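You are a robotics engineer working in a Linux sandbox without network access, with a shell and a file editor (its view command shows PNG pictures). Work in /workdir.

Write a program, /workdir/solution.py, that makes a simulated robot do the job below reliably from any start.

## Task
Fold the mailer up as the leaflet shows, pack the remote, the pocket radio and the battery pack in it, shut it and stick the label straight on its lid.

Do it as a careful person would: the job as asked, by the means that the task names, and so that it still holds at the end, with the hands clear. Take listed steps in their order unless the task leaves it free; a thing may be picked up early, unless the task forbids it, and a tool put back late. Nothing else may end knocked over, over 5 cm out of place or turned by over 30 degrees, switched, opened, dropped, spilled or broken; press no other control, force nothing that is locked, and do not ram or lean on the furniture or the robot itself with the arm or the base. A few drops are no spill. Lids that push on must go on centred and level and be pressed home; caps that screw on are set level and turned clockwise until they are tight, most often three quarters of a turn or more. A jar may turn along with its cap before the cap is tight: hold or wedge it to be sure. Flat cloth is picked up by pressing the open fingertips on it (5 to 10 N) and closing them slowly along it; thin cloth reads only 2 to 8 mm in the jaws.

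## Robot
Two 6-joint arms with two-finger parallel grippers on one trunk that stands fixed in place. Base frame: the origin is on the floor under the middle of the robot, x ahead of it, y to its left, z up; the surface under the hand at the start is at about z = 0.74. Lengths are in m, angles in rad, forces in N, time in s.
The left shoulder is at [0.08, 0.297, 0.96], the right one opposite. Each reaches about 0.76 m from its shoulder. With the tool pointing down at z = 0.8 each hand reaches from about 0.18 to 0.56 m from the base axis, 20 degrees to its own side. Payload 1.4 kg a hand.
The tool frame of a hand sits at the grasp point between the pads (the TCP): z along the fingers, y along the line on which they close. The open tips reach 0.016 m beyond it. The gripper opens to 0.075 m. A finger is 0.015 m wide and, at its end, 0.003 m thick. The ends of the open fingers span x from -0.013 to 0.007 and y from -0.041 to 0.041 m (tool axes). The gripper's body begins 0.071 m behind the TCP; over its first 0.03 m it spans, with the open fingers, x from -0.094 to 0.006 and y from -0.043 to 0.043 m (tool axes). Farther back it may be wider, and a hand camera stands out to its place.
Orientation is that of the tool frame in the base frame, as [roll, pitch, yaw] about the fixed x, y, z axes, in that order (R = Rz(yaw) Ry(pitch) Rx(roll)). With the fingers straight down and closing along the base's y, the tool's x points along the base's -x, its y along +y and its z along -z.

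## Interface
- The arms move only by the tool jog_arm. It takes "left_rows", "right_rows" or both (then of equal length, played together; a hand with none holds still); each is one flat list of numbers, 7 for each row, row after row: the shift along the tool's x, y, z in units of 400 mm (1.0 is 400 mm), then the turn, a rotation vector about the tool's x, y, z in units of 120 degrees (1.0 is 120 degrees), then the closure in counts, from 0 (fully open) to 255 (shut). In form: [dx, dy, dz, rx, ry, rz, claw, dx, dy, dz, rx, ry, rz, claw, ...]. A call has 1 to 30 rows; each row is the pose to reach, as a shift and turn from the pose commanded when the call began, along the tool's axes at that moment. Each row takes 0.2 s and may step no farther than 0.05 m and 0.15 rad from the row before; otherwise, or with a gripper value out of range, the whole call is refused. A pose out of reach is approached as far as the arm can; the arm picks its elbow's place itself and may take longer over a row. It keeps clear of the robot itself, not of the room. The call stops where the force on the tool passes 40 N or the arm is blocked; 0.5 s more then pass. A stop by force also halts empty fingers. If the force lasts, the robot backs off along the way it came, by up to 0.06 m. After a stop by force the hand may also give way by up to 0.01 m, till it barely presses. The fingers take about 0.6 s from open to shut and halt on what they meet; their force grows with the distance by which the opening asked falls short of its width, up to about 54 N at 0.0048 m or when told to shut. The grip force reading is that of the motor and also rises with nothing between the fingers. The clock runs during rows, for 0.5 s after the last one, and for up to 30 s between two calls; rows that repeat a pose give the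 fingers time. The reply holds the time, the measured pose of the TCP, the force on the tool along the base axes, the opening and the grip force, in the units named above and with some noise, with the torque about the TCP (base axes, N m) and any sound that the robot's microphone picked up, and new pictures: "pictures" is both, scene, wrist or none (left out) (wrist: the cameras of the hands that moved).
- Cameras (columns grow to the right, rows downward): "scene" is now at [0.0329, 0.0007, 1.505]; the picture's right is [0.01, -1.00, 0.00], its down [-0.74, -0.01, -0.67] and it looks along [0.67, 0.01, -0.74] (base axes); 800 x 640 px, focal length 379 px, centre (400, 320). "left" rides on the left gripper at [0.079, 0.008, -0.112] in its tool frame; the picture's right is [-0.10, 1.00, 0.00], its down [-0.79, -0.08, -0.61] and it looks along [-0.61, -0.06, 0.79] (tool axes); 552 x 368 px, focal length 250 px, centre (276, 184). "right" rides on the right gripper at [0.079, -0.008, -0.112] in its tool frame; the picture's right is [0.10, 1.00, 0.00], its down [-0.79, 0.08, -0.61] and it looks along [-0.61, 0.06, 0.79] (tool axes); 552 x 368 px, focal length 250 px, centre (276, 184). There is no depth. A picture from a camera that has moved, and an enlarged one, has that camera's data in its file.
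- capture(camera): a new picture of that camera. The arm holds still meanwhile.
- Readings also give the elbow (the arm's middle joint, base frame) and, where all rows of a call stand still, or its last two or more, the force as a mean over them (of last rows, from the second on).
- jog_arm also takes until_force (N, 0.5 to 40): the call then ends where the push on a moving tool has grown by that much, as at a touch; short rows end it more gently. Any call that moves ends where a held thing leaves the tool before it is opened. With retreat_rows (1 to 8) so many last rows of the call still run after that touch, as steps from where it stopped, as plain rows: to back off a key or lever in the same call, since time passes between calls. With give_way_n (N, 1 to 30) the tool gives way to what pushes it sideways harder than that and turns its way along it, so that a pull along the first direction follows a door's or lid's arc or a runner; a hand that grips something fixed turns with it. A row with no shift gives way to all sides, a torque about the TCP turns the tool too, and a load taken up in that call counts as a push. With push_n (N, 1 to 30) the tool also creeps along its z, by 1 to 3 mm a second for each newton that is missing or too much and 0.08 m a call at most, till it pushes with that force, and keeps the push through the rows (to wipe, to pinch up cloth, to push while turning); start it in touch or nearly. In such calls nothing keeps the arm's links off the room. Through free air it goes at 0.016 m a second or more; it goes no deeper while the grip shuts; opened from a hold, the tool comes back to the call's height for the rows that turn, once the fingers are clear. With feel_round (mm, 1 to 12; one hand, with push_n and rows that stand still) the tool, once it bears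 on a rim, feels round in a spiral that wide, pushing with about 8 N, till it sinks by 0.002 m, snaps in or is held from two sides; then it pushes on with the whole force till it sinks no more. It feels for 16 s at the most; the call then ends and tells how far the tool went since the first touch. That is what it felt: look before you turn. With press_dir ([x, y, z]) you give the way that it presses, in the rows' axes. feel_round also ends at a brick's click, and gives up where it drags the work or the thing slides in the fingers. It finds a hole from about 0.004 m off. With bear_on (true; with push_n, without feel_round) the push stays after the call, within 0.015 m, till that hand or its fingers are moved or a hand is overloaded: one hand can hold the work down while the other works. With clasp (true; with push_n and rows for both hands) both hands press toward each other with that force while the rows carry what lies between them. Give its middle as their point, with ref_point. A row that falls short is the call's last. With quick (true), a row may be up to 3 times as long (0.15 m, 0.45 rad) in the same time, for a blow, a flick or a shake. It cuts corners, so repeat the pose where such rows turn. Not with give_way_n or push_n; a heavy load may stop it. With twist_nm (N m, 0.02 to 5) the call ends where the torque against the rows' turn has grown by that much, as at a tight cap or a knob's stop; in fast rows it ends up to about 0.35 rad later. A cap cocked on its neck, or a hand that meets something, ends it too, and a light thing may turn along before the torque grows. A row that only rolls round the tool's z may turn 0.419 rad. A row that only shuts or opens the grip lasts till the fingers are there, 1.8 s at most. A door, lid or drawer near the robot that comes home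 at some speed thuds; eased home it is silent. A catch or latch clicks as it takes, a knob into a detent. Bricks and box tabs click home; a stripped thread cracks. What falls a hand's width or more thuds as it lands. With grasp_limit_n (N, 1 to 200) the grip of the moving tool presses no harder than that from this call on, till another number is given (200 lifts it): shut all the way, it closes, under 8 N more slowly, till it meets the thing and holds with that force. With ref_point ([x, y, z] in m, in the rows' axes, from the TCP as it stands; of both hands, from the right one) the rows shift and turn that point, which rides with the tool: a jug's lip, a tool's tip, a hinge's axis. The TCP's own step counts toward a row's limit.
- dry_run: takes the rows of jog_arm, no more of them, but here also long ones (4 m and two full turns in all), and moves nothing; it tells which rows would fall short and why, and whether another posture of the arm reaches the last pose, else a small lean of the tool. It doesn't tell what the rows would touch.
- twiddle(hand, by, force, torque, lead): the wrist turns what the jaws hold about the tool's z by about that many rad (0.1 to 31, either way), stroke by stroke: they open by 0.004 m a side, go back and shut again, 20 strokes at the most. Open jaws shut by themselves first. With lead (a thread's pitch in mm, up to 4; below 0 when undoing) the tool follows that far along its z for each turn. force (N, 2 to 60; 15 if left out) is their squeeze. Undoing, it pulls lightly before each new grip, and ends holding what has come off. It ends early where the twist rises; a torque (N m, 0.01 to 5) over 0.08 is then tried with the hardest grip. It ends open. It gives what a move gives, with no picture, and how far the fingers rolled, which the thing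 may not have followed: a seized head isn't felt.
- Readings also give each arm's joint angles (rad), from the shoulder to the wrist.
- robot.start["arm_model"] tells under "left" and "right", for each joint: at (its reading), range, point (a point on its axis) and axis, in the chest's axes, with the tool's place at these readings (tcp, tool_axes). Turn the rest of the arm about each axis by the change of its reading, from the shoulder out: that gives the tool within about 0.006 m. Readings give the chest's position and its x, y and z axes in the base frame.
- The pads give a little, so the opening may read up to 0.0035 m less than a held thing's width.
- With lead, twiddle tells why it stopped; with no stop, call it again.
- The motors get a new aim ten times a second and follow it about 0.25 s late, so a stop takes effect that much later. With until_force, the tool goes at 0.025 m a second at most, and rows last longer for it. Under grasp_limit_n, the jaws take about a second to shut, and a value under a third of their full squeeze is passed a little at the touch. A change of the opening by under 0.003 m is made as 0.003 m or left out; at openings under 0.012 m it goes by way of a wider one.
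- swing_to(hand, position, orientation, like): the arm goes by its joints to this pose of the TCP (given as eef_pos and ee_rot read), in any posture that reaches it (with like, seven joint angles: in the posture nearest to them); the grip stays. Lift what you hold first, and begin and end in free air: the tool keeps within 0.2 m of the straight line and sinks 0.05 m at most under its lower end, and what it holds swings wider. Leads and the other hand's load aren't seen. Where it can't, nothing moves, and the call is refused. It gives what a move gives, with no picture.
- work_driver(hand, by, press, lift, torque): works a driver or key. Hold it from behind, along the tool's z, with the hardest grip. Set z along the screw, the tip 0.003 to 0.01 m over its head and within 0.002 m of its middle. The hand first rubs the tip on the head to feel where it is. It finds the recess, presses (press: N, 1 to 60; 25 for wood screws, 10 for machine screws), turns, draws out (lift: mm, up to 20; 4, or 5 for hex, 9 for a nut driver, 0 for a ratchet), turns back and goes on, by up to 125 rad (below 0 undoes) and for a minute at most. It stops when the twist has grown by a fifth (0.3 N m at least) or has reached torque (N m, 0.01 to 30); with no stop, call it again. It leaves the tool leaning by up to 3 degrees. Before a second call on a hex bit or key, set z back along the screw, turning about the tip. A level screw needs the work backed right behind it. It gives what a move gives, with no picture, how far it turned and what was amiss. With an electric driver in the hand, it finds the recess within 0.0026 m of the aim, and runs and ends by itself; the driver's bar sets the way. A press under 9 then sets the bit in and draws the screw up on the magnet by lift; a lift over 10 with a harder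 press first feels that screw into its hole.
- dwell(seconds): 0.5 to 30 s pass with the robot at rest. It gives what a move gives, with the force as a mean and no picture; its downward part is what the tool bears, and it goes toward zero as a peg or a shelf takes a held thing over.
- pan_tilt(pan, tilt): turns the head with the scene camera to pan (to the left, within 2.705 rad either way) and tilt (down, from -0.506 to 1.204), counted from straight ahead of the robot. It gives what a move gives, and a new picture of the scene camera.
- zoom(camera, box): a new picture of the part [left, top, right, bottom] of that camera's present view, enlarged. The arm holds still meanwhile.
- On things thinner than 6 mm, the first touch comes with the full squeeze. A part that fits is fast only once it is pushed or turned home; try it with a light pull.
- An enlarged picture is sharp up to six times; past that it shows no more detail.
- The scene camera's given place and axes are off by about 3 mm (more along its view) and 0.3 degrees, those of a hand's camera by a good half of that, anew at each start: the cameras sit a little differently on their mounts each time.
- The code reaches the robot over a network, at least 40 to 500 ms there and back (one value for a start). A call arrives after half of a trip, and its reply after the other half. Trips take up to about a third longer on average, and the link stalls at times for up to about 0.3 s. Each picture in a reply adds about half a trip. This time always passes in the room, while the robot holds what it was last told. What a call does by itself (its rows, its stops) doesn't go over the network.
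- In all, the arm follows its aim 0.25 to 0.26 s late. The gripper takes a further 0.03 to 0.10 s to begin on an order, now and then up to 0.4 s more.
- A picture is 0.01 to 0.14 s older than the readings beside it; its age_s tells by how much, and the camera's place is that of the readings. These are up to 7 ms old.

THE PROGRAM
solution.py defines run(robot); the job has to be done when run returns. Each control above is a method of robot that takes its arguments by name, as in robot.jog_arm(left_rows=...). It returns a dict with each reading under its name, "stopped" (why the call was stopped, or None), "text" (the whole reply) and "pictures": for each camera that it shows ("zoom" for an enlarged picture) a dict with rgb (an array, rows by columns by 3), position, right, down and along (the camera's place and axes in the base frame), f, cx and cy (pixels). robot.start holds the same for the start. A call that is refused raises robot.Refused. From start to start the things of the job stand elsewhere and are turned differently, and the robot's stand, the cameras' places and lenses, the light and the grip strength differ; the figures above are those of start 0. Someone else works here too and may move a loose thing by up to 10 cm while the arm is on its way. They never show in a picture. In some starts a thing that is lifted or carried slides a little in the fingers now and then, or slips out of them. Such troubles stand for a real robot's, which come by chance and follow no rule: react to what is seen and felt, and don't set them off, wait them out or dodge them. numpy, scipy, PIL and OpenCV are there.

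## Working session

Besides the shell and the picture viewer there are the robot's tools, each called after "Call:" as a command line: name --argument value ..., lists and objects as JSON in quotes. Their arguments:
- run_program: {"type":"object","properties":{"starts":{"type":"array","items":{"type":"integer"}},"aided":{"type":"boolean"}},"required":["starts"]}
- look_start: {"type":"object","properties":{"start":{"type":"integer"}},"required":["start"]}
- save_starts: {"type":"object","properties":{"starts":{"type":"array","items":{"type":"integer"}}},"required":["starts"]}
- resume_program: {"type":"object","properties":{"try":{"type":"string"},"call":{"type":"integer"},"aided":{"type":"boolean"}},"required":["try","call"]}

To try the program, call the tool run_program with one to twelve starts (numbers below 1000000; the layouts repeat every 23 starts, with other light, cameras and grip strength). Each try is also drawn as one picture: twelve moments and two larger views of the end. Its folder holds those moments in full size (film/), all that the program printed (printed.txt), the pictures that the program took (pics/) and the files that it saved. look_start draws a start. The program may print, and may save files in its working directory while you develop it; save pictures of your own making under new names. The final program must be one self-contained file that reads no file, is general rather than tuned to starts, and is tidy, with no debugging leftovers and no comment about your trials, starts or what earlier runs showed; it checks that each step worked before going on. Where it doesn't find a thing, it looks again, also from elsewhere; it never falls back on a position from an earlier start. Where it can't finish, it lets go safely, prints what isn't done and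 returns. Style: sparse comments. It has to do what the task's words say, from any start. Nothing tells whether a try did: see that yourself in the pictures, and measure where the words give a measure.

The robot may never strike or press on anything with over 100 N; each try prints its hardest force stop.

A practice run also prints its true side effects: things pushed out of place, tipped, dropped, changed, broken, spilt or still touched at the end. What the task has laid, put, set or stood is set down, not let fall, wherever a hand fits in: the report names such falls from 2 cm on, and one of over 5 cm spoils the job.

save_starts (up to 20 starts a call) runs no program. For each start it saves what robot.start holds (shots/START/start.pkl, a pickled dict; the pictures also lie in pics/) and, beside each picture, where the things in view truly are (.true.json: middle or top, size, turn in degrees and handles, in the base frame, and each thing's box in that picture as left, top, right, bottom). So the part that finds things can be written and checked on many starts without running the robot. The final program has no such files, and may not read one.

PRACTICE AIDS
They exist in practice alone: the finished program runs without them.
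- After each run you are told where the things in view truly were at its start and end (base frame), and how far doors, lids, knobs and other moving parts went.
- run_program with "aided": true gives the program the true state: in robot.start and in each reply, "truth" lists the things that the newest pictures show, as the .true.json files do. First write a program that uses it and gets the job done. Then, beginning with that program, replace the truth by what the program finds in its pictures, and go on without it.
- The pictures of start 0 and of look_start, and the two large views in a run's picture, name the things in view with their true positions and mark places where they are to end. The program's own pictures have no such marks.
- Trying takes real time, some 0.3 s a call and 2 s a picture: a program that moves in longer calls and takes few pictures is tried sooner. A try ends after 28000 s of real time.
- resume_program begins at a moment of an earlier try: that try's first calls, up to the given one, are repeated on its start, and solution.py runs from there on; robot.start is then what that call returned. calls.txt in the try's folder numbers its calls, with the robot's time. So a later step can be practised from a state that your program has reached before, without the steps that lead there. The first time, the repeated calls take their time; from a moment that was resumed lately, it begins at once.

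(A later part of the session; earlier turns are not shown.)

```bash
cd /workdir; cat src/i_pack.py src/j_label.py; cat tmp/st.sh tmp/c1.py tmp/c2.py; diff tmp/src_v4/g_fold.py src/g_fold.py | head -120
```

```text
# ---------------------------------------------------------------- the things to pack
# Where each thing goes in the box (mm), and how far the hand leans toward the front to keep off the walls.
PACKING = {'remote': (0, 37, 17), 'radio': (28, -19, -9), 'battery pack': (-52, -21, -6)}


def thing_grip(F, pitch, flip, at, above=0.0):
    """The pose that holds a thing lying at F by its long sides."""
    along = vec(sin(pitch), 0, -cos(pitch))
    T = tool_at(vec(at, 0, 0.003 + 0.0065 * abs(sin(pitch))), along, flip * np.cross(along, vec(0, 1, 0)))
    return shifted(F @ T, above * UP)


def plan_shift(job, name, goal):
    """How to take a thing so that it can be set down at the goal: the turn of its frame in the grasp, and the grip."""
    size, F = SIZES[name], job.places[name]

    def turn(quarters, lean, skew):
        return pose(p=size[1] / 2 * abs(sin(lean)) * UP / 2) @ pose(rot([0, 0, rad(90 * quarters + skew)]) @ rot([rad(lean), 0, 0]))

    def stroke(quarters, lean, skew, *grip):
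        return [thing_grip(G, *grip, h) for G, h in ((F @ turn(quarters, lean, skew), 0.06), (F @ turn(quarters, lean, skew), 0), (goal, 0.1), (goal, 0))]
    quarters = (0, 1, 2, 3) if size[0] < 0.06 else (0, 2)
    for leans, skews, ats, least in (((0,), (0,), (0,), -0.012), ((0, 10, -10), (0, 14, -14), (0, -0.2 * size[0], 0.2 * size[0]), -0.018)):
        try:
            option, _ = choose(job, job.left, stroke, (quarters, leans, skews, (0, 12, -12, 24, -24, 34, -34, 43, -43), (1, -1), ats),
                               gap=size[1] + 0.008, name='the ' + name, skip=[name], least=least)
            return turn(*option[:3]), option[3:]
        except Trouble:
            pass
    return None, None


def draw_near(job, name):
    """A fingertip behind one end of a thing draws that end toward the shoulder."""
    arm, size, F = job.left, SIZES[name], job.places[name]
    away = np.sign(F[:3, 1] @ (F[:3, 3] - arm.chain.point[0]))

    def stroke(end, tilt, roll):
        tip = apply(F, [end * (size[0] / 2 - 0.016), away * (size[1] / 2 + 0.008 + size[2] * sin(tilt) / cos(tilt)), 0.006])
        azimuth = azimuth_from(arm, tip)
        T = tool_at(tip, heading(azimuth, tilt), heading(azimuth, tilt - 90)) @ pose(rot([0, 0, rad(roll)]))
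        return [shifted(T, up * UP - back * heading(azimuth, 90)) for back, up in ((0, 0.035), (0, 0), (0.075, 0), (0.065, 0.04))]
    option, _ = choose(job, arm, stroke, ((1, -1, 0), (30, 15, 38, 46, 54), (0, 90, -90)), name='the ' + name, skip=[name])
    way = stroke(*option)
    go(job, arm, way[0], SHUT)
    job.bot.move({arm: way[1:]}, speed=0.08)


def holds(arm, name):
    return abs(arm.gap + 0.001 - SIZES[name][1]) < 0.007


def take(job, name, goal):
    """Pick a thing up; gives its grip, or None if it has to be looked for again."""
    bot, arm, size = job.bot, job.left, SIZES[name]
    turn, grip = plan_shift(job, name, goal)
    if grip is None:
        draw_near(job, name)
        return None
    F = job.places[name]
    view = bot.hand_view(arm, go(job, arm, thing_grip(F @ turn, *grip, 0.06), claw_for(min(0.075, size[1] + 0.026)), pictures='wrist'))
    seen = job.spot(view, name, F[:3, 3])
    audit_thing(job, view, name, seen)
    if seen is not None:
        spin = wrap(yaw_of(seen) - yaw_of(F), np.pi / 2 if size[0] < 0.06 else np.pi)
        if np.linalg.norm(seen[:3, 3] - F[:3, 3]) > 0.035 or abs(spin) > rad(12):
            return None
        F = flat_pose(*seen[:2, 3], yaw_of(F) + spin / 2)
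    bot.move({arm: [thing_grip(F @ turn, *grip, h) for h in (0.025, 0.001)]}, speed=0.1)
    bot.settle({arm: thing_grip(F @ turn, *grip)}, 0.002, 1)
    bot.grip({arm: SHUT}, grasp_limit_n=35)
    say(job, arm, f'gripped {name} {arm.gap}')
    if not holds(arm, name):
        bot.grip({arm: OPEN})
    bot.move({arm: thing_grip(F @ turn, *grip, 0.035)}, speed=0.1)
    return grip if holds(arm, name) else None


def set_down(job, name, goal, grip, height):
    """Carry the held thing over the goal, see how it sits in the fingers, and set it down."""
    bot, arm, size = job.bot, job.left, SIZES[name]
    in_hand, radius = inv(thing_grip(np.eye(4), *grip)), size[2] / 2 + 0.002
    load = balls_at(in_hand, [(x * (size[0] / 2 - radius), y * (size[1] / 2 - radius), size[2] / 2) for x in (-1, -0.5, 0, 0.5, 1) for y in (-1, 1)], radius)
    del job.things[name]
    view = bot.hand_view(arm, go_laden(job, arm, thing_grip(goal, *grip, height), load, pictures='wrist'))
    if holds(arm, name):
        mask = robot_mask(view, [arm], 3)
        view.T = flat_pose(0.4, 0, 0) @ inv(arm.now @ in_hand) @ view.T
        seen = find_thing(view, mask, name, (0.28, -0.1), (0.52, 0.1))
        slid = 0 if seen is None else np.clip(seen[0, 3] - 0.4, -0.04, 0.04)
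        audit_thing(job, view, name, seen, slid)
        grip = (*grip[:2], grip[2] - slid)
        bot.move({arm: [thing_grip(goal, *grip, h) for h in (height - 0.01, 0.02)]}, speed=0.1)
        bot.settle({arm: thing_grip(goal, *grip, 0.018)}, 0.002, 1)
        bot.move({arm: shifted(arm.aim, -0.02 * UP)}, speed=0.04, rest=1)
        say(job, arm, f'set {name} {arm.gap}')
    bot.move({arm: (shifted(arm.now, 0.001 * UP), claw_for(size[1] + 0.008))}, rest=3)
    bot.move({arm: [shifted(arm.aim, h * UP) for h in (0.025, height)]}, speed=0.1)


def parking_places(job, name, busy):
    """Free places on the table, the handiest first."""
    size, F, shoulder = SIZES[name], job.places[name], job.left.chain.point[0]
    outline = np.array([(x, y, 0) for x in np.linspace(-0.5, 0.5, 5) for y in (-0.5, 0.5)]) * size
    others, found = [block for n, block in job.things.items() if n != name], []
    for x in np.arange(0.3, 0.58, 0.02):
        for y in np.arange(0.1, job.high[1], 0.02):
            for yaw in rad([0, 45, 90, 135]):
                P = apply(flat_pose(x, y, yaw), outline)
                balls = np.c_[P + 0.005 * UP, np.zeros(len(P))]
                room = min((P[:, :2] - job.low).min() - 0.025, (job.high - P[:, :2]).min() - 0.025, gap_to_blocks(balls, others).min() - 0.035, gap_to_balls(balls, busy).min() - 0.008)
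                reach = np.hypot(x - shoulder[0], y - shoulder[1])
                found.append((-300 * min(room, 0) + 4 * max(reach - 0.42, 0) + np.hypot(x - F[0, 3], y - F[1, 3]) + 0.03 * abs(wrap(yaw - yaw_of(F), np.pi)), x, y, yaw))
    return [flat_pose(*f[1:]) for f in sorted(found)[:12]]


def in_the_way(job, name, busy):
    return gap_to_blocks(busy, [job.things[name]]).min() < 0


def clear_away(job, busy):
    """Move the things out of the space that `busy` fills with balls."""
    for name in sorted(PACKING, key=lambda n: -job.places[n][1, 3]):
        for attempt in range(7):
            if not in_the_way(job, name, busy):
                break
            goal = parking_places(job, name, busy)[attempt // 2]
            grip = take(job, name, goal)
            if grip:
                set_down(job, name, goal, grip, 0.045)
                job.note(name, goal)
            job.free_view()
            job.search(name)
        else:
            raise Trouble(f'the {name} could not be moved out of the way')


def packed(job, name):
    return (abs(apply(inv(job.B), job.places[name][:3, 3])[:2]) < (0.09, 0.06)).all()


def seek_in_box(job, name):
    view = job.bot.overview(corners(job.B, job.angles))
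    mask = robot_mask(view, job.bot.arms)
    fill_hull(mask, view, apply(panel_frames(job.B, job.angles)['front'], PLATES[1]), 1)
    F = find_thing(view, mask, name, job.B[:2, 3] - 0.12, job.B[:2, 3] + 0.12, z=TABLE + CARD)
    audit_thing(job, view, name, F)
    return F is not None and job.note(name, F) is not None


def pack(job, name):
    x, y, lean = PACKING[name]
    for _ in range(6):
        job.search(name)
        if packed(job, name):
            return
        goal = job.B @ pose(rot([rad(lean), 0, 0]), (x / 1000, y / 1000, CARD + SIZES[name][1] / 2 * abs(sin(lean))))
        grip = take(job, name, goal)
        if grip:
            set_down(job, name, goal, grip, 0.095)
        job.free_view()
        job.look()
        if grip and seek_in_box(job, name) and packed(job, name):
            return
    raise Trouble(f'the {name} is not in the mailer')


# ---------------------------------------------------------------- the label
LABEL = vec(0.076, 0.114)
NIP = 0.012
# How much deeper the label gets into the fingers as they shut on it.
CREEP = 0.009
LID_TOP = 0.0675


def tab_pose(F, turn, flip, pitch, back=0):
    """The pose that holds the free end of a label lying at F, bent up by `pitch`; the fingers lie at `turn` to its length."""
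    along = vec(-sin(turn), cos(turn), 0)
    tip = pose(rot([-rad(pitch), 0, 0]), (0.024 * np.clip(turn / 60, -1, 1), NIP - LABEL[1] / 2, 0))
    return F @ tip @ tool_at(-back * along, along, flip * np.cross(UP, along))


def scoop(job, F, grip, pitch):
    """Rows that bring the lower finger under the label's free end, lift that end and shut on it."""
    below = NIP * sin(pitch) / cos(pitch) + 0.005
    gap = (below + 0.008) / cos(pitch)
    return [(shifted(by_finger(job, tab_pose(F, *grip, pitch, back), g, (0, 0, -1)), z * UP - short * F[:3, 1]), claw_for(g))
            for back, short, z, g in ((0.04, 0.008, -below, gap), (0, 0.022, -below, gap), (0, 0, -below, gap), (0, 0, 0.002, gap), (0, 0, 0.002, 0))]


def label_goal(job):
    return job.B @ pose(p=(0.02, 0.003, LID_TOP))


def lowered(job, grip, pitch, slope, above=0):
    """The held label's far end is over its place while the label slopes down to it."""
    free = LABEL[1] - NIP
    return tab_pose(label_goal(job) @ pose(p=(0, CREEP + free * (1 - cos(slope)), free * sin(slope) + above)), *grip, pitch)


def label_grip(job, F):
    def stroke(turn, flip, taking, laying):
        return ([T for T, _ in scoop(job, F, (turn, flip), taking)[:3:2]] + [lowered(job, (turn, flip), laying, s, 0.01) for s in (laying + 12, 2)]
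                + [shifted(lowered(job, (turn, flip), laying, 2, 0.01), job.way(0, -0.038, 0))])
    (turn, flip, taking, laying), _ = choose(job, job.right, stroke, ((0, 15, -15, 30, -30, 45), (-1, 1), (40, 30, 50, 58), (25, 32, 40, 48, 56)),
                                             [{'lid': 90, 'flap': 90}] * 5, 0.02, name='the label', skip=['lid', 'flap'], least=-0.008)
    return (turn, flip), taking, laying


def take_label(job, F, grip, pitch):
    bot, arm = job.bot, job.right
    rows = scoop(job, F, grip, pitch)
    view = bot.hand_view(arm, go(job, arm, *rows[0], pictures='wrist'))
    seen = job.spot(view, 'label', F[:3, 3])
    audit_thing(job, view, 'label', seen)
    if seen is not None and np.linalg.norm(seen[:3, 3] - F[:3, 3]) > 0.02:
        raise Trouble('the label has moved')
    bot.move({arm: rows[1:3]}, speed=0.06)
    bot.settle({arm: rows[2][0]}, 0.0015)
    bot.move({arm: rows[3]}, speed=0.03)
    bot.move({arm: rows[4]}, speed=0.015, rest=3, grasp_limit_n=200)
    lab(job, 'shut', F)
    free = LABEL[1] - NIP
    bot.move({arm: [tab_pose(F @ pose(p=(0, free * (1 - cos(a)), free * sin(a) + h)), *grip, pitch) for a, h in ((15, 0), (30, 0), (pitch + 10, 0), (pitch + 10, 0.03))]}, speed=0.06)
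    lab(job, 'peeled', F)


def lay_label(job, grip, pitch):
    bot, left, right = job.bot, job.left, job.right
    hanging = pitch + 14
    label = balls_at(inv(tab_pose(np.eye(4), *grip, 0)), [(x, y, 0) for x in (-0.025, 0.025) for y in (-0.015, 0.015, 0.045)], 0.016)
    go_laden(job, right, lowered(job, grip, pitch, hanging, 0.04), label)
    bot.move({right: lowered(job, grip, pitch, hanging, 0.012)}, speed=0.1)
    lab(job, 'hover')
    bot.move({right: [lowered(job, grip, pitch, slope) for slope in (hanging, 0.6 * hanging, 10, 2)]}, speed=0.04)
    hold_down(job, left, (-20,), (25, 35), (180, 165, 195), right.balls(right.q, 0.02), [{}], z=LID_TOP * 1000, force=10)
    bot.move({right: (by_finger(job, lowered(job, grip, pitch, 3), 0.014, (0, 0, -1)), claw_for(0.014))}, speed=0.03, rest=3)
    bot.move({right: [shifted(right.aim, job.way(0, -out, 0.1 * out)) for out in (0.008, 0.038)]}, speed=0.04)
    lab(job, 'out')
    let_go(job, left)


def press_label(job):
    """Dab the label down, along its middle and then along its edges."""
    arm = job.right

    def tip(y, z, force=0):
        return arm.pressing(inward(job, arm, (20, y, LID_TOP * 1000 + z), 90, 12, 0), -force * UP)
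    job.free_view()
    for gap, ys in ((0, range(13, -53, -13)), (0, (26, 39, 52)), (0.052, range(52, -53, -26))):
        go(job, arm, tip(ys[0], 15), claw_for(gap))
        job.bot.move({arm: [row for y in ys for row in (tip(y, 8), tip(y, 0), tip(y, 0, 7), tip(y, 0, 7.1), tip(y, 0), tip(y, 10))]}, speed=0.1)
        lab(job, 'dabbed')
    job.free_view()


def stick_label(job):
    job.free_view()
    F = job.search('label')
    grip, taking, laying = label_grip(job, F)
    take_label(job, F, grip, taking)
    lay_label(job, grip, laying)
    press_label(job)
    job.look()
    view = job.bot.overview(corners(job.B, job.angles), 0.3)
    seen = job.spot(view, 'label', job.B[:3, 3], TABLE + LID_TOP)
    audit_thing(job, view, 'label', seen)
    if seen is None or apart(seen, label_goal(job))[0] > 0.04:
        raise Trouble('the label is not on the lid')
#!/bin/bash
# st.sh run first [last]
f=/workdir/runs/$1/log.txt; [ -f $f ] || f=/workdir/runs/$1/printed.txt
awk -v a=$2 -v b=${3:-$2} '/^== STEP/{p=($3>=a && $3<=b)} p' $f | grep -v CHECKPOINT | sed -E -e 's/([0-9]\.[0-9]{3})[0-9]+/\1/g' -e 's/  +/ /g' -e 's/ try 0//' -e 's/(the readings are.*|the commanded pose is now.*)//' | cut -c1-${W:-160}
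import re,sys,glob
for run in sys.argv[1:]:
    L=open(f'runs/{run}/log.txt').read().split('== STEP 2')[1].split('== STEP 3')[0].split('\n')
    out=''
    for l in L:
        m=re.match(r'\d+ (down|touch|pressed|squeezed|lifted|held|rise\w*)( [\d.]+)?( [\d.]+)? \[(.*?)\] r \[(.*?)\].*?F \[(.*?)\] \((\d+).*?\)(.*)',l)
        if m:
            p=[float(x) for x in m[4].split()]; f=re.search(r'front=(\d+)',m[8])
            if m[1]=='down': out=f'{run[4:]:8s}z0 {p[2]:4.1f}|'; z0=p[2]
            elif m[1]=='touch': pass
            elif m[1]=='pressed': out+=f'p {p[1]:.0f} {p[2]-z0:4.1f}|'
            else: out+=f'{m[1][0]} {float(m[2])*1e3:.0f} {float(m[3] or -1):2.0f}N '+(f'{p[1]:.0f} {p[2]-z0:4.1f}' if m[1][0]=='s' else '')+(f' F{f[1]}' if f else '')+'|'
        m=re.search(r'LOOK.*front:(\d+)/(\d+)',l)
        if m and out: print(out,'=>',m[2]); out=''
import re,sys,glob,os
for run in sorted(glob.glob('runs/05[1-8]_start*')):
    if not os.path.exists(run+'/log.txt'): continue
    T=open(run+'/log.txt').read()
    for part in T.split('== STEP')[1:]:
        if 'lock the' not in part[:30]: continue
        out=''; st={}
        for l in part.split('\n'):
            for k,v in re.findall(r'(top|inner)[LR]=(\d+)',l): st[k]=v
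            m=re.match(r'\d+ gap ([\d.]+) ([\d.]+) ([\d.]+) . \[(.*?)\]',l)
            if 'heard' in l: out+='*'*l.count('click')
            if m and float(m[1])<0.02: out+=f' {float(m[2])*1e3:.1f}/{float(m[3]):.0f}N {st.get("top")}+{st.get("inner")}|'
            m=re.search(r'LOOK.*top[LR]:\d+/(\d+) inner[LR]:\d+/(\d+)',l)
            if 'top pressed' in l: out+=' P'
            if m and out and 'try' not in l: out+=f' => {m[1]}+{m[2]}'
        print(run[5:].replace('_start','_'),part[4:20].split()[2][0],out[:230])
138c138
<         return arm.pressing(turned(angle), job.way(0, 1, -20), job.at(x, -60, 3))
---
>         return arm.pressing(turned(angle), job.way(0, 2, -20), job.at(x, -60, 3))
153c153,154
<     bot.move({arm: [arm.pressing(pinch(x, edge, 0, 3), job.way(0, 0.5, -4)), lifted(0)]}, speed=0.08)
---
>     early = (0, -2, 2, -4, 1)[job.tries]
>     bot.move({arm: [arm.pressing(pinch(x, edge, 0, 3), job.way(0, 0.5, -4)), lifted(early - 2)]}, speed=0.08)
155,156c156,158
<     bot.move({arm: (lifted(0), claw_for(0.065))}, grasp_limit_n=28, rest=2)
<     say(job, arm, f'squeezed {arm.gap} {near_pad()}')
---
>     for angle, gap in ((-2, 0.0715), (0, 0.068), (1.5, 0.0645), (3.5, 0.061)):
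>         bot.move({arm: (lifted(early + angle), claw_for(gap))}, grasp_limit_n=28, rest=1)
>         say(job, arm, f'squeezed {arm.gap} {bot.reply["right_gripper_force"]} {near_pad()}')
159,160c161,162
<     for part in (((7, 0.062), (14, 0.059), (21, 0.057)), ((28, 0.057), (35, 0.057)), (((35 + last) / 2, 0.057), (last, 0.057))):
<         bot.move({arm: [(lifted(a), claw_for(g)) for a, g in part]}, speed=0.07, heed_slips=True)
---
>     for part in ((8, 14, 21), (28, 35), ((35 + last) / 2, last)):
>         bot.move({arm: [(lifted(a), claw_for(0.057)) for a in part]}, speed=0.07, heed_slips=True)
171a174,180
> def need_front_crease(job):
>     if job.angles['front'] < 12:
>         crease_front(job)
>     if job.angles['front'] < 9:
>         raise Trouble('the front wall lies flat')
> 
> 
182a192
>     need_front_crease(job)
205c215
<     """Draw the lid over by its far end, where that takes little force; then press the back wall down till its crease has set."""
---
>     """Draw the lid over by its far end, where that takes little force; slide down to the back wall and press that till its crease has set."""
207a218
>     slopes = np.maximum((start, start + 22, 82, 105, 135, 128, 128), start + 12 * np.arange(7).clip(0, 3))
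209,214c220,221
<     def tip(k, turn, tilt, roll, angle=None):
<         def at(*values):
<             return np.interp(k, range(7), values)
<         angle = angle or at(*np.maximum((start, start + 22, 82, 105, 135, 143, 153), start + 12 * np.arange(7).clip(0, 3)))
<         point = behind_back(at(-120, -112, -66, -62, -55, -35, -20), angle, at(140, 150, 205, 210, 200, 130, 58), 3)
<         return job.tool(point, at(22, 15, 0, -8, -15, -20, -25) + turn, at(58, 58, tilt, tilt - 4, tilt - 12, 38, 30), at(-90, -90, roll, roll, roll, roll, roll))
---
>     def at(k, *values):
>         return np.interp(k, range(7), values)
216,217c223,228
<     def press(k, force, angle=None):
<         return left.pressing(tip(k, *option, angle), force * job.normal('back', back=angle or slope(k)))
---
>     def radius(k):
>         return at(k, 140, 150, 205, 210, 200, 130, 56)
> 
>     def tip(k, turn, tilt, roll, angle=None):
>         point = behind_back(at(k, -120, -112, -66, -62, -55, -40, -25), angle or at(k, *slopes), radius(k), 3)
>         return job.tool(point, at(k, 22, 15, 0, -8, -15, -20, -25) + turn, at(k, 58, 58, tilt, tilt - 4, tilt - 12, 38, 30), at(k, -90, -90, *[roll] * 5))
219,220c230,232
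<     def slope(k):
<         return np.interp(k, (0, 2, 3, 4, 6), (start + 12, max(82, start + 24), 105, 135, 153))
---
>     def press(k, force, angle=None, drag=0.0):
>         slope = angle or at(k, *slopes)
>         return tip(k, *option, angle), force * (job.normal('back', back=slope) + drag * job.normal('back', back=slope + 90))
224,229c236,241
<         return 180 - np.degrees(np.arctan2(z, -y) - np.arcsin(4 / max(np.hypot(y, z), 20)))
<     ks, back = np.arange(0, 6.1, 0.5), ((6, 140), (5.5, 125), (4.8, 110), (3.6, 95), (2.6, 82))
<     option, swept = choose(job, left, lambda *o: [tip(k, *o) for k in ks] + [tip(k, *o, angle) for k, angle in back],
<                            ((0, 8, -8, 16, -16), (58, 50, 65), (-90, -60, -120, -30)),
<                            [{'back': slope(k) + 3 * (k < 6)} for k in ks] + [{'back': angle + 6} for _, angle in back], name='the lid')
<     hold_down(job, right, (205, 195), (10, -10), (180, 165, 195, 150), swept, [{'back': slope(k)} for k in ks], OPEN, (35, 20, 10, 42), (0, 180),
---
>         return np.hypot(y, z), 180 - np.degrees(np.arctan2(z, -y) - np.arcsin(4 / max(np.hypot(y, z), 20)))
>     ks, after = np.arange(0, 6.1, 0.5), ((6, 153), (6, 140), (5.5, 125), (4.8, 110), (3.6, 95), (2.6, 82))
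>     states = [{'back': max(start + 12, at(k, *slopes) + 3)} for k in ks] + [{'back': min(angle + 6, 153)} for _, angle in after]
>     option, swept = choose(job, left, lambda *o: [tip(k, *o) for k in ks] + [tip(k, *o, angle) for k, angle in after],
>                            ((0, 8, -8, 16, -16), (58, 50, 65), (-90, -60, -120, -30)), states, name='the lid')
>     hold_down(job, right, (205, 195), (10, -10), (180, 165, 195, 150), swept, states[:-5], OPEN, (35, 20, 10, 42), (0, 180),
231c243
<     bot.move({left: [press(k, min(k, 2)) for k in ks[:9]]}, speed=0.12)
---
>     bot.move({left: [left.pressing(*press(k, min(k, 2))) for k in ks[:9]]}, speed=0.12)
233,240c245,253
<     bot.move({left: [press(k, force) for k, force in zip(ks[9:], (3, 4, 6, 9))]}, speed=0.1)
<     say(job, left, f'down {reached()}')
<     force = 11
<     for _ in range(6):
<         force = np.clip(force + np.clip(0.4 * (155 - reached()), -3, 3), 4, 17)
<         bot.move({left: press(6, force, 156)}, speed=0.05, rest=6)
<         say(job, left, f'pressed {force:.0f} {reached():.0f}')
<     bot.move({left: [tip(k, *option, angle) for k, angle in back]})
---
>     for k in (4.4, 4.85, 5.2, 5.5, 5.7, 5.9, 6, 6, 6, 6):
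>         bot.steer({left: press(k, 450 / radius(k), drag=0.6)}, speed=0.08)
>         say(job, left, f'slide {radius(k):.0f} {_f(reached())} trim {_f(left.trim * 1e3)}')
>         if k == 6 and reached()[0] < 61:
>             break
>     for angle in (140, 150, 156, 156, 156, 156):
>         bot.steer({left: press(6, 9, angle)}, 0.6, speed=0.05, rest=5 * (angle > 150))
>         say(job, left, f'pressed {_f(reached())} trim {_f(left.trim * 1e3)}')
>     bot.move({left: [tip(k, *option, angle) for k, angle in after[1:]]})
242c255,257
<     job.look(back=92, bearL=-30, bearR=-30)
---
>     job.look(back=92, bearL=-30, bearR=-30, lid=0, front=job.angles['front'])
>     if job.angles['front'] < 38:
>         raise_front(job, left, 1)
245c260
< def raise_front(job, arm):
---
> def raise_front(job, arm, passes):
248c263,264
<     for last, ys, gap in ((86, (-8, 0), 0.075), (140, (25, 32), 0.045)):
---
>     need_front_crease(job)
>     for last, ys, gap in ((86, (-8, 0), 0.075), (140, (25, 32), 0.045))[:passes]:
367a384,387
>     if s * job.on('inner' + letter, s * 238, 0, 0)[0] > 138 and job.on('wing' + letter, s * 148, 185, 3)[1] < 63:
>         # The rising side would catch on the rim of the lid's wing.
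```

```bash
cd /workdir; ls runs | tr '\n' ' '; echo; python3 tmp/c1.py $(cd runs; ls -d 052_* 058_*) | cut -c1-220
```

```text
002_start0 003_start0 004_start0 005_start5 005_start7 006_start5 007_start5 008_start5 009_start5 010_start5 011_start5 012_start5 013_start5 014_start5 015_start5 016_start5 017_start5 018_start5 019_start5 020_start5 021_start5 022_start5 023_start5 024_start5 025_start5 026_start5 027_start5 028_start5 029_start5 030_start5 031_start5 032_start5 033_start5 034_start5 035_start5 036_start5 037_start5 038_start5 039_start5 040_start5 041_start5 042_start5 043_start5 044_start5 045_start5 046_start5 047_start5 048_start0 048_start1 048_start10 048_start11 048_start2 048_start3 048_start4 048_start5 048_start6 048_start7 048_start8 048_start9 049_start5 050_start5 051_start0 051_start11 051_start2 051_start5 051_start6 051_start8 052_start0 052_start1 052_start10 052_start11 052_start2 052_start3 052_start4 052_start5 052_start6 052_start7 052_start8 052_start9 053_start3 054_start10 055_start10 057_start12 057_start13 057_start14 057_start15 057_start16 057_start17 057_start18 057_start19 057_start20 057_start21 057_start22 058_start1 058_start12 058_start13 058_start14 058_start15 058_start16 058_start17 058_start18 058_start19 058_start20 058_start21 058_start22 
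start0  z0 -0.9|p -129 -2.1|s 66 -1N -127 -1.7|l 61 20N  F19|l 60 15N  F32|l 60 14N  F36| => 16
start1  z0  0.9|p -132 -3.5|s 66 -1N -128 -3.1|l 56  0N | => 0
start1  z0  0.8|p -131 -3.4|s 66 -1N -129 -3.2|l 60 15N  F19|l 60 14N  F32|l 60 14N | => 14
start1  z0  0.4|p -132 -3.1|s 67 -1N -130 -3.1|l 59 14N  F35|l 59 13N  F48|l 59 13N | => 24
start10 z0  0.5|p -129 -2.1|s 67 -1N -128 -2.0|l 60 15N  F19|l 60 14N  F32|l 60 14N  F44| => 21
start11 z0 -0.3|p -132 -1.4|s 67 -1N -130 -1.3|l 58  0N |l 58  0N | => 0
start11 z0 -0.3|p -131 -1.7|s 67 -1N -129 -1.4|l 60 18N  F20|l 60 17N  F33|l 60 17N | => 14
start11 z0 -0.3|p -132 -1.7|s 67 -1N -129 -1.6|l 59 11N  F34|l 59 10N  F47|l 59 11N  F43| => 21
start2  z0 -0.0|p -127 -1.9|s 66 -1N -126 -1.6|l 60 21N  F20|l 60 18N  F33|l 60 17N  F41| => 19
start3  z0  0.8|p -133 -2.5|s 66 -1N -130 -1.9|l 60 17N  F20|l 60 17N  F33|l 60 16N  F46| => 23
start4  z0 -0.4|p -133 -2.5|s 66 -1N -130 -2.6|l 60 15N  F20|l 60 15N  F32|l 60 15N  F44| => 21
start5  z0 -0.3|p -133 -1.3|s 68 -1N -132 -1.2|l 60 18N  F20|l 60 17N  F32|l 60 15N  F46| => 22
start6  z0 -0.5|p -129 -0.9|s 66 -1N -127 -0.7|l 61 20N  F20|l 60 17N  F34|l 60 17N | => 14
start6  z0 -0.8|p -129 -0.3|s 67 -1N -127 -0.3|l 60 23N  F34|l 59 17N  F48|l 59 17N  F42| => 20
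start7  z0 -0.2|p -136 -3.4|s 67 -1N -134 -3.0|l 58  0N |l 58  0N |l 58  0N | => 0
start7  z0 -0.0|p -136 -3.4|s 67 -1N -135 -3.0|l 58  0N |l 58  0N |l 58  0N | => 0
start7  z0 -0.6|p -136 -3.6|s 67 -1N -133 -3.2|l 58  0N | => 0
start7  z0 -0.5|p -135 -3.5|s 67 -1N -132 -3.1|l 57  0N | => 0
start7  z0 -0.4|p -136 -4.5|s 67 -1N -132 -3.6|l 59 15N  F19|l 56  0N  F3| => 6
start8  z0 -0.8|p -130 -1.4|s 67 -1N -129 -1.2|l 60 21N  F20|l 60 20N  F34|l 60 19N  F43| => 20
start9  z0 -0.0|p -130 -1.5|s 66 -1N -127 -1.5|l 60 17N  F19|l 56  0N  F3| => 5
start9  z0 -0.0|p -132 -2.0|s 66 -1N -129 -1.5 F7|l 60 17N  F27|l 60 18N  F41|l 60 16N  F44| => 21
start1  z0  0.4|p -132 -4.6|s 72  2N -131 -4.1|s 69  5N -128 -3.0|s 65  6N -127 -3.0|s 63 11N -127 -1.6|l 59 14N  F18|l 56  0N  F0| => 3
start1  z0  0.5|p -136 -4.5|s 71  0N -135 -4.3|s 68  0N -134 -3.5|s 66 10N -132 -3.2|s 63 10N -131 -2.0|l 56  0N  F0| => 3
start1  z0  0.3|p -134 -3.5|s 72  5N -132 -3.5|s 70 10N -132 -1.9|s 64  1N -130  0.0 F6|s 63 13N -130  1.8|l 60 15N  F23|l 60 14N  F36|l 60 13N  F40| => 19
start12 z0 -0.2|p -135 -3.6|s 71  0N -134 -3.2|s 68  4N -132 -2.5|s 67 11N -131 -1.2|s 60  0N -129  0.7|l 57  0N | => 0
start12 z0 -0.0|p -135 -4.2|s 71  0N -135 -4.1|s 68  0N -133 -2.9|s 66  6N -132 -2.8|s 63  8N -131 -1.2|l 56  0N | => 0
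start12 z0 -0.1|p -133 -2.6|s 73  7N -133 -2.4|s 68  3N -130 -1.0|s 67 10N -130  0.2 F3|s 61  0N -128  2.3 F0|l 57  0N | => 0
start12 z0 -0.1|p -136 -4.3|s 71  0N -136 -4.3|s 68  0N -134 -3.0|s 65  0N -135 -2.9|s 62  7N -133 -2.6|l 56  0N | => 0
start12 z0 -0.4|p -132 -2.6|s 72  2N -132 -2.9|s 69  8N -131 -1.9|s 66  7N -130 -0.2|s 61  0N -128  1.9|l 56  0N | => 0
start13 z0  0.0|p -132 -2.6|s 71  0N -131 -2.1|s 68  0N -129 -1.6|s 66 11N -128 -1.0|s 63 10N -128  1.0|l 60 15N  F19|l 56  0N  F5| => 6
start13 z0 -0.0|p -133 -2.5|s 71  0N -133 -2.7|s 68  0N -131 -1.5|s 64  2N -130 -1.6|s 63 16N -129 -0.7 F9|l 60 18N  F28|l 60 18N  F42|l 59 16N  F49| => 24
start14 z0 -0.2|p -133 -3.0|s 71  0N -132 -2.5|s 68  0N -130 -1.8|s 67 12N -129 -1.3|s 63 14N -128  1.3|l 57  0N | => 0
start14 z0 -0.5|p -131 -2.5|s 71  0N -131 -2.8|s 68  0N -129 -1.7|s 64  0N -129 -1.5|s 63 10N -128 -0.7|l 56  0N | => 0
start14 z0 -0.2|p -130 -1.8|s 73  7N -130 -1.9|s 69  8N -129 -0.6|s 66  9N -128  0.8|s 60  0N -126  2.7|l 56  0N | => 0
start14 z0 -0.4|p -133 -3.0|s 71  0N -133 -3.1|s 68  0N -131 -1.8|s 64  0N -131 -2.2|s 62  5N -131 -2.1|l 56  0N | => 0
start14 z0 -0.2|p -133 -2.8|s 72  5N -131 -2.0|s 71 12N -130 -1.5|s 67 14N -129  0.4|s 63  8N -128  2.1 F3|l 56  0N  F0| => 0
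start15 z0 -0.2|p -137 -4.5|s 72  2N -135 -3.4|s 70 13N -134 -2.5|s 67 14N -132 -0.7|s 63 16N -131  0.8 F3|l 60 16N  F20|l 59 14N  F31|l 59 13N  F28| => 10
start15 z0 -0.4|p -136 -4.8|s 71  0N -136 -4.6|s 68  0N -134 -3.2|s 66 12N -133 -2.7|s 63 15N -132 -1.0|l 61 18N  F30|l 60 13N  F34|l 60 12N  F30| => 14
start15 z0 -0.3|p -134 -3.2|s 74 11N -133 -3.0|s 70 11N -132 -1.0|s 66 11N -131  1.3 F15|s 62  7N -130  3.3|l 60 19N  F32|l 60 18N  F46|l 60 17N | => 21
start16 z0  0.3|p -132 -4.1|s 72  0N -132 -3.9|s 68  5N -129 -3.1|s 66 10N -129 -2.3|s 62  7N -127 -0.6|l 57  0N | => 0
start16 z0  0.4|p -134 -3.6|s 71  0N -135 -4.1|s 68  0N -133 -3.4|s 66  9N -132 -3.3|s 62  7N -131 -1.9|l 56  0N | => 0
start16 z0  0.3|p -129 -3.3|s 72  5N -129 -3.0|s 70 13N -128 -2.1|s 66  5N -128 -0.8|s 63  9N -127  1.2 F3|l 57  0N  F0| => 0
start16 z0  0.2|p -133 -4.3|s 71  0N -132 -3.5|s 68  0N -132 -3.0|s 65  0N -132 -3.0|s 62 10N -130 -2.9|l 56  0N | => 0
start16 z0  0.2|p -132 -3.0|s 73  6N -132 -3.4|s 69  8N -130 -2.6|s 65  6N -129 -1.1|s 63  8N -129  0.5 F3|l 57  0N  F0| => 0
start17 z0 -0.3|p -133 -3.0|s 71  0N -132 -3.0|s 70 11N -130 -1.7|s 65  8N -129 -0.9|s 64 14N -129  1.0 F3|l 60 18N  F20|l 60 18N  F33|l 60 15N  F47| => 23
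start18 z0  0.8|p -133 -3.1|s 71  0N -131 -2.1|s 68  0N -130 -1.8|s 67 10N -129 -1.2|s 62  5N -128  0.6|l 60 14N  F19|l 60 14N  F32|l 60 14N  F44| => 21
start19 z0  0.3|p -133 -3.4|s 71  0N -133 -3.1|s 68  0N -131 -1.9|s 66 12N -130 -1.3|s 63 10N -129  0.6|l 57  0N | => 0
start19 z0  0.3|p -133 -3.5|s 71  0N -133 -3.4|s 68  0N -132 -2.3|s 65  0N -132 -2.1|s 64 15N -130 -0.7|l 57  0N | => 0
start19 z0  0.5|p -133 -2.7|s 73  6N -132 -2.7|s 70 11N -131 -1.1|s 66  8N -129  0.5|s 61  0N -127  2.1|l 56  0N | => 0
start19 z0  0.4|p -135 -4.0|s 71  0N -134 -3.8|s 68  0N -133 -3.0|s 65  0N -133 -3.0|s 61  5N -133 -2.6|l 57  0N | => 0
start19 z0  0.5|p -133 -2.7|s 72  3N -133 -2.5|s 71 13N -131 -1.5|s 66 12N -130  0.1 F3|s 63  7N -130  1.7|l 57  0N  F0| => 0
start20 z0  0.6|p -131 -3.0|s 71  0N -132 -3.7|s 68  0N -129 -2.4|s 66 11N -129 -1.9|s 63  9N -128  0.1|l 59 12N  F20|l 59 12N  F33|l 59 11N  F46| => 22
start21 z0  0.5|p -135 -2.4|s 71  0N -135 -2.2|s 69  2N -132 -1.5|s 67 14N -131 -0.2|s 63 12N -130  2.4 F4|l 56  0N  F0| => 0
start21 z0  0.7|p -136 -2.8|s 71  0N -135 -2.6|s 68  0N -134 -1.6|s 66  8N -133 -1.2|s 63  9N -132  0.2|l 59 15N  F19|l 56  0N  F1| => 4
start21 z0  0.7|p -133 -1.7|s 73  6N -132 -1.7|s 69  8N -130  0.1|s 66  6N -129  1.3|s 64 12N -129  3.4 F8|l 60 20N  F24|l 60 19N  F38|l 60 16N  F49| => 24
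start22 z0 -0.4|p -135 -3.8|s 72  3N -135 -4.0|s 69  9N -132 -2.8|s 66  9N -131 -1.5|s 62  9N -130 -0.3|l 57  0N | => 0
start22 z0 -0.1|p -135 -4.5|s 71  0N -135 -4.6|s 68  0N -134 -3.3|s 66 10N -132 -3.3|s 63 10N -131 -1.7|l 60 17N  F20|l 60 16N  F33|l 60 16N  F43| => 19
```

```bash
cd /workdir; python3 tmp/c2.py
```

```text
052_0 r  18.7/0N 73+100| 14.8/7N 73+100| 11.2/9N 69+109| 10.9/6N 69+109| 13.8/0N 69+109| 10.9/8N 69+109| 10.7/6N 69+109| 13.5/0N 69+109| 10.4/8N 69+109| 10.1/6N 69+109| 13.0/0N 69+109| 9.4/4N 72+109| 9.6/4N 76+104|
052_0 l  20.0/16N 83+86| 14.0/0N 75+104| 11.2/1N 75+104| 11.2/0N 75+104| 14.3/0N 75+104| 10.4/2N 75+104| 10.4/1N 79+100| 13.3/0N 79+100| 10.4/1N 79+100|** 9.9/3N 79+100|
052_10 r  19.9/7N 81+87| 13.4/0N 81+100| 10.5/0N 81+100|** 10.5/0N 81+100|
052_10 l  18.9/2N 77+94| 14.1/0N 70+108|** 10.3/1N 80+99| 10.5/1N 80+99|
052_11 r  20.8/14N 37+105| 17.5/28N 37+112| 15.8/37N 37+115| 14.3/31N 40+115| 17.7/31N 37+115| 16.0/36N 37+115| 14.5/30N 43+115| 17.5/29N 39+115| 15.5/37N 39+115| 13.8/30N 44+115| 17.0/26N 40+115| 14.5/37N 44+115| 11.8/23N 44+123|
052_11 l  17.3/3N 48+122| 13.0/4N 53+122| 10.3/5N 57+122| 10.3/6N 57+122| 13.5/2N 57+119| 10.5/4N 57+119| 10.5/3N 57+119| 13.5/1N 57+119| 10.3/6N 57+119| 9.7/4N 57+119| 14.3/1N 57+119| 8.3/54N 57+119| 8.3/54N 57+119|
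052_3 r  18.0/12N 75+95| 14.1/0N 70+107| 10.1/0N 77+103|** 10.3/0N 82+97|
052_3 l  17.8/11N 76+93| 13.6/0N 80+99|** 10.8/1N 80+99| 10.8/1N 80+99|
052_6 r  18.8/0N 75+95| 13.9/8N 70+104| 10.4/2N 70+109| 10.7/3N 70+109| 13.6/0N 70+106| 9.3/5N 70+110| 9.3/6N 73+107| 14.2/0N 73+107| 9.9/2N 73+104| 9.6/2N 79+101| 14.8/0N 79+101| 8.4/54N 79+101| 8.4/54N 79+101|
052_6 l  18.6/0N 77+93| 13.9/0N 70+107| 11.3/6N 70+107| 11.0/5N 70+107| 13.9/0N 70+107| 10.4/3N 70+107| 10.4/4N 70+107| 13.3/0N 70+107| 9.9/7N 70+110| 9.3/4N 80+100| 13.3/0N 80+100|** 9.6/4N 80+100| 9.3/4N 80+100|
052_8 r  20.4/14N 82+85| 14.6/5N 72+102| 11.4/4N 69+108| 11.5/5N 69+108| 14.3/1N 69+108| 11.5/7N 69+108| 11.4/7N 69+108| 14.4/1N 69+105| 10.0/7N 69+110| 9.7/5N 69+110| 13.4/0N 76+104| 9.6/3N 76+104| 9.6/3N 79+101|
052_8 l  20.3/7N 82+84| 15.1/6N 73+100| 12.0/10N 69+107| 12.1/10N 69+107| 15.8/9N 72+100| 11.2/9N 69+108| 10.3/3N 69+108| 14.3/0N 69+108| 8.5/48N 73+108| 8.5/49N 73+108| 14.5/0N 73+108| 8.5/57N 73+105| 8.5/57N 73+105|
052_9 r  19.6/3N 68+94| 13.2/3N 71+103| 11.2/10N 71+107| 11.2/5N 71+107| 14.3/0N 67+107| 9.9/4N 67+112| 9.9/4N 67+112| 14.1/0N 67+112| 8.8/26N 67+112| 9.9/2N 67+112| 14.1/0N 64+112| 9.9/5N 64+115| 9.7/3N 64+115| 38.5/58N 6+109| 37.0/58N 6
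058_1 r  31.4/52N 1+125| 14.3/3N 48+125| 11.1/3N 54+125| 10.6/3N 57+121| 13.9/1N 53+121| 10.2/4N 57+121| 9.9/3N 57+121| 31.9/52N 2+118| 29.5/52N 2+118| 27.4/45N 2+122| 31.4/52N 0+127| 22.8/48N 0+135| 19.9/45N 0+140| 16.1/46N 0+147| 13.9/2
058_13 r  19.4/2N 77+93| 13.5/0N 77+101|** 10.5/1N 81+101| 10.5/0N 81+98|
058_13 l  17.5/9N 74+97| 12.4/5N 70+107| 10.3/0N 80+100|** 10.3/0N 80+100|
058_17 r  19.4/0N 70+109| 14.6/0N 70+109| 10.8/2N 70+109| 10.8/4N 70+109| 13.8/0N 70+109| 10.0/1N 74+106|** 10.0/0N 81+99|
058_17 l 
058_18 r  19.2/0N 80+99|** 14.3/0N 80+99| 11.5/0N 80+99| 11.2/0N 83+99|
058_18 l  20.1/13N 83+83| 15.2/7N 73+99| 11.8/10N 69+107| 11.2/7N 69+107| 13.9/0N 69+107| 13.9/0N 69+107| 10.9/1N 69+107| P P
058_20 r  19.0/2N 77+94| 13.9/0N 70+108| 10.6/1N 70+108| 10.6/2N 70+108| 14.6/0N 70+108| 10.8/0N 70+108| 10.8/0N 70+108| P P
058_20 l  19.0/1N 77+94| 14.2/0N 70+107| 10.3/1N 79+101|** 10.3/1N 82+97|
058_21 r  17.4/6N 74+98| 14.5/6N 71+104| 11.3/5N 71+108| 11.0/2N 71+108| 13.9/0N 71+108| 11.0/0N 71+108| 9.9/0N 74+108|** P
058_21 l 
058_22 r  19.4/2N 76+95| 13.7/0N 70+108| 10.8/1N 79+100| 10.4/0N 79+100| 13.7/1N 79+100|** 10.8/0N 79+100| 10.8/0N 79+100|
058_22 l  18.7/8N 79+91| 15.1/0N 72+102| 10.4/1N 79+102|** 10.4/1N 83+97|
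```

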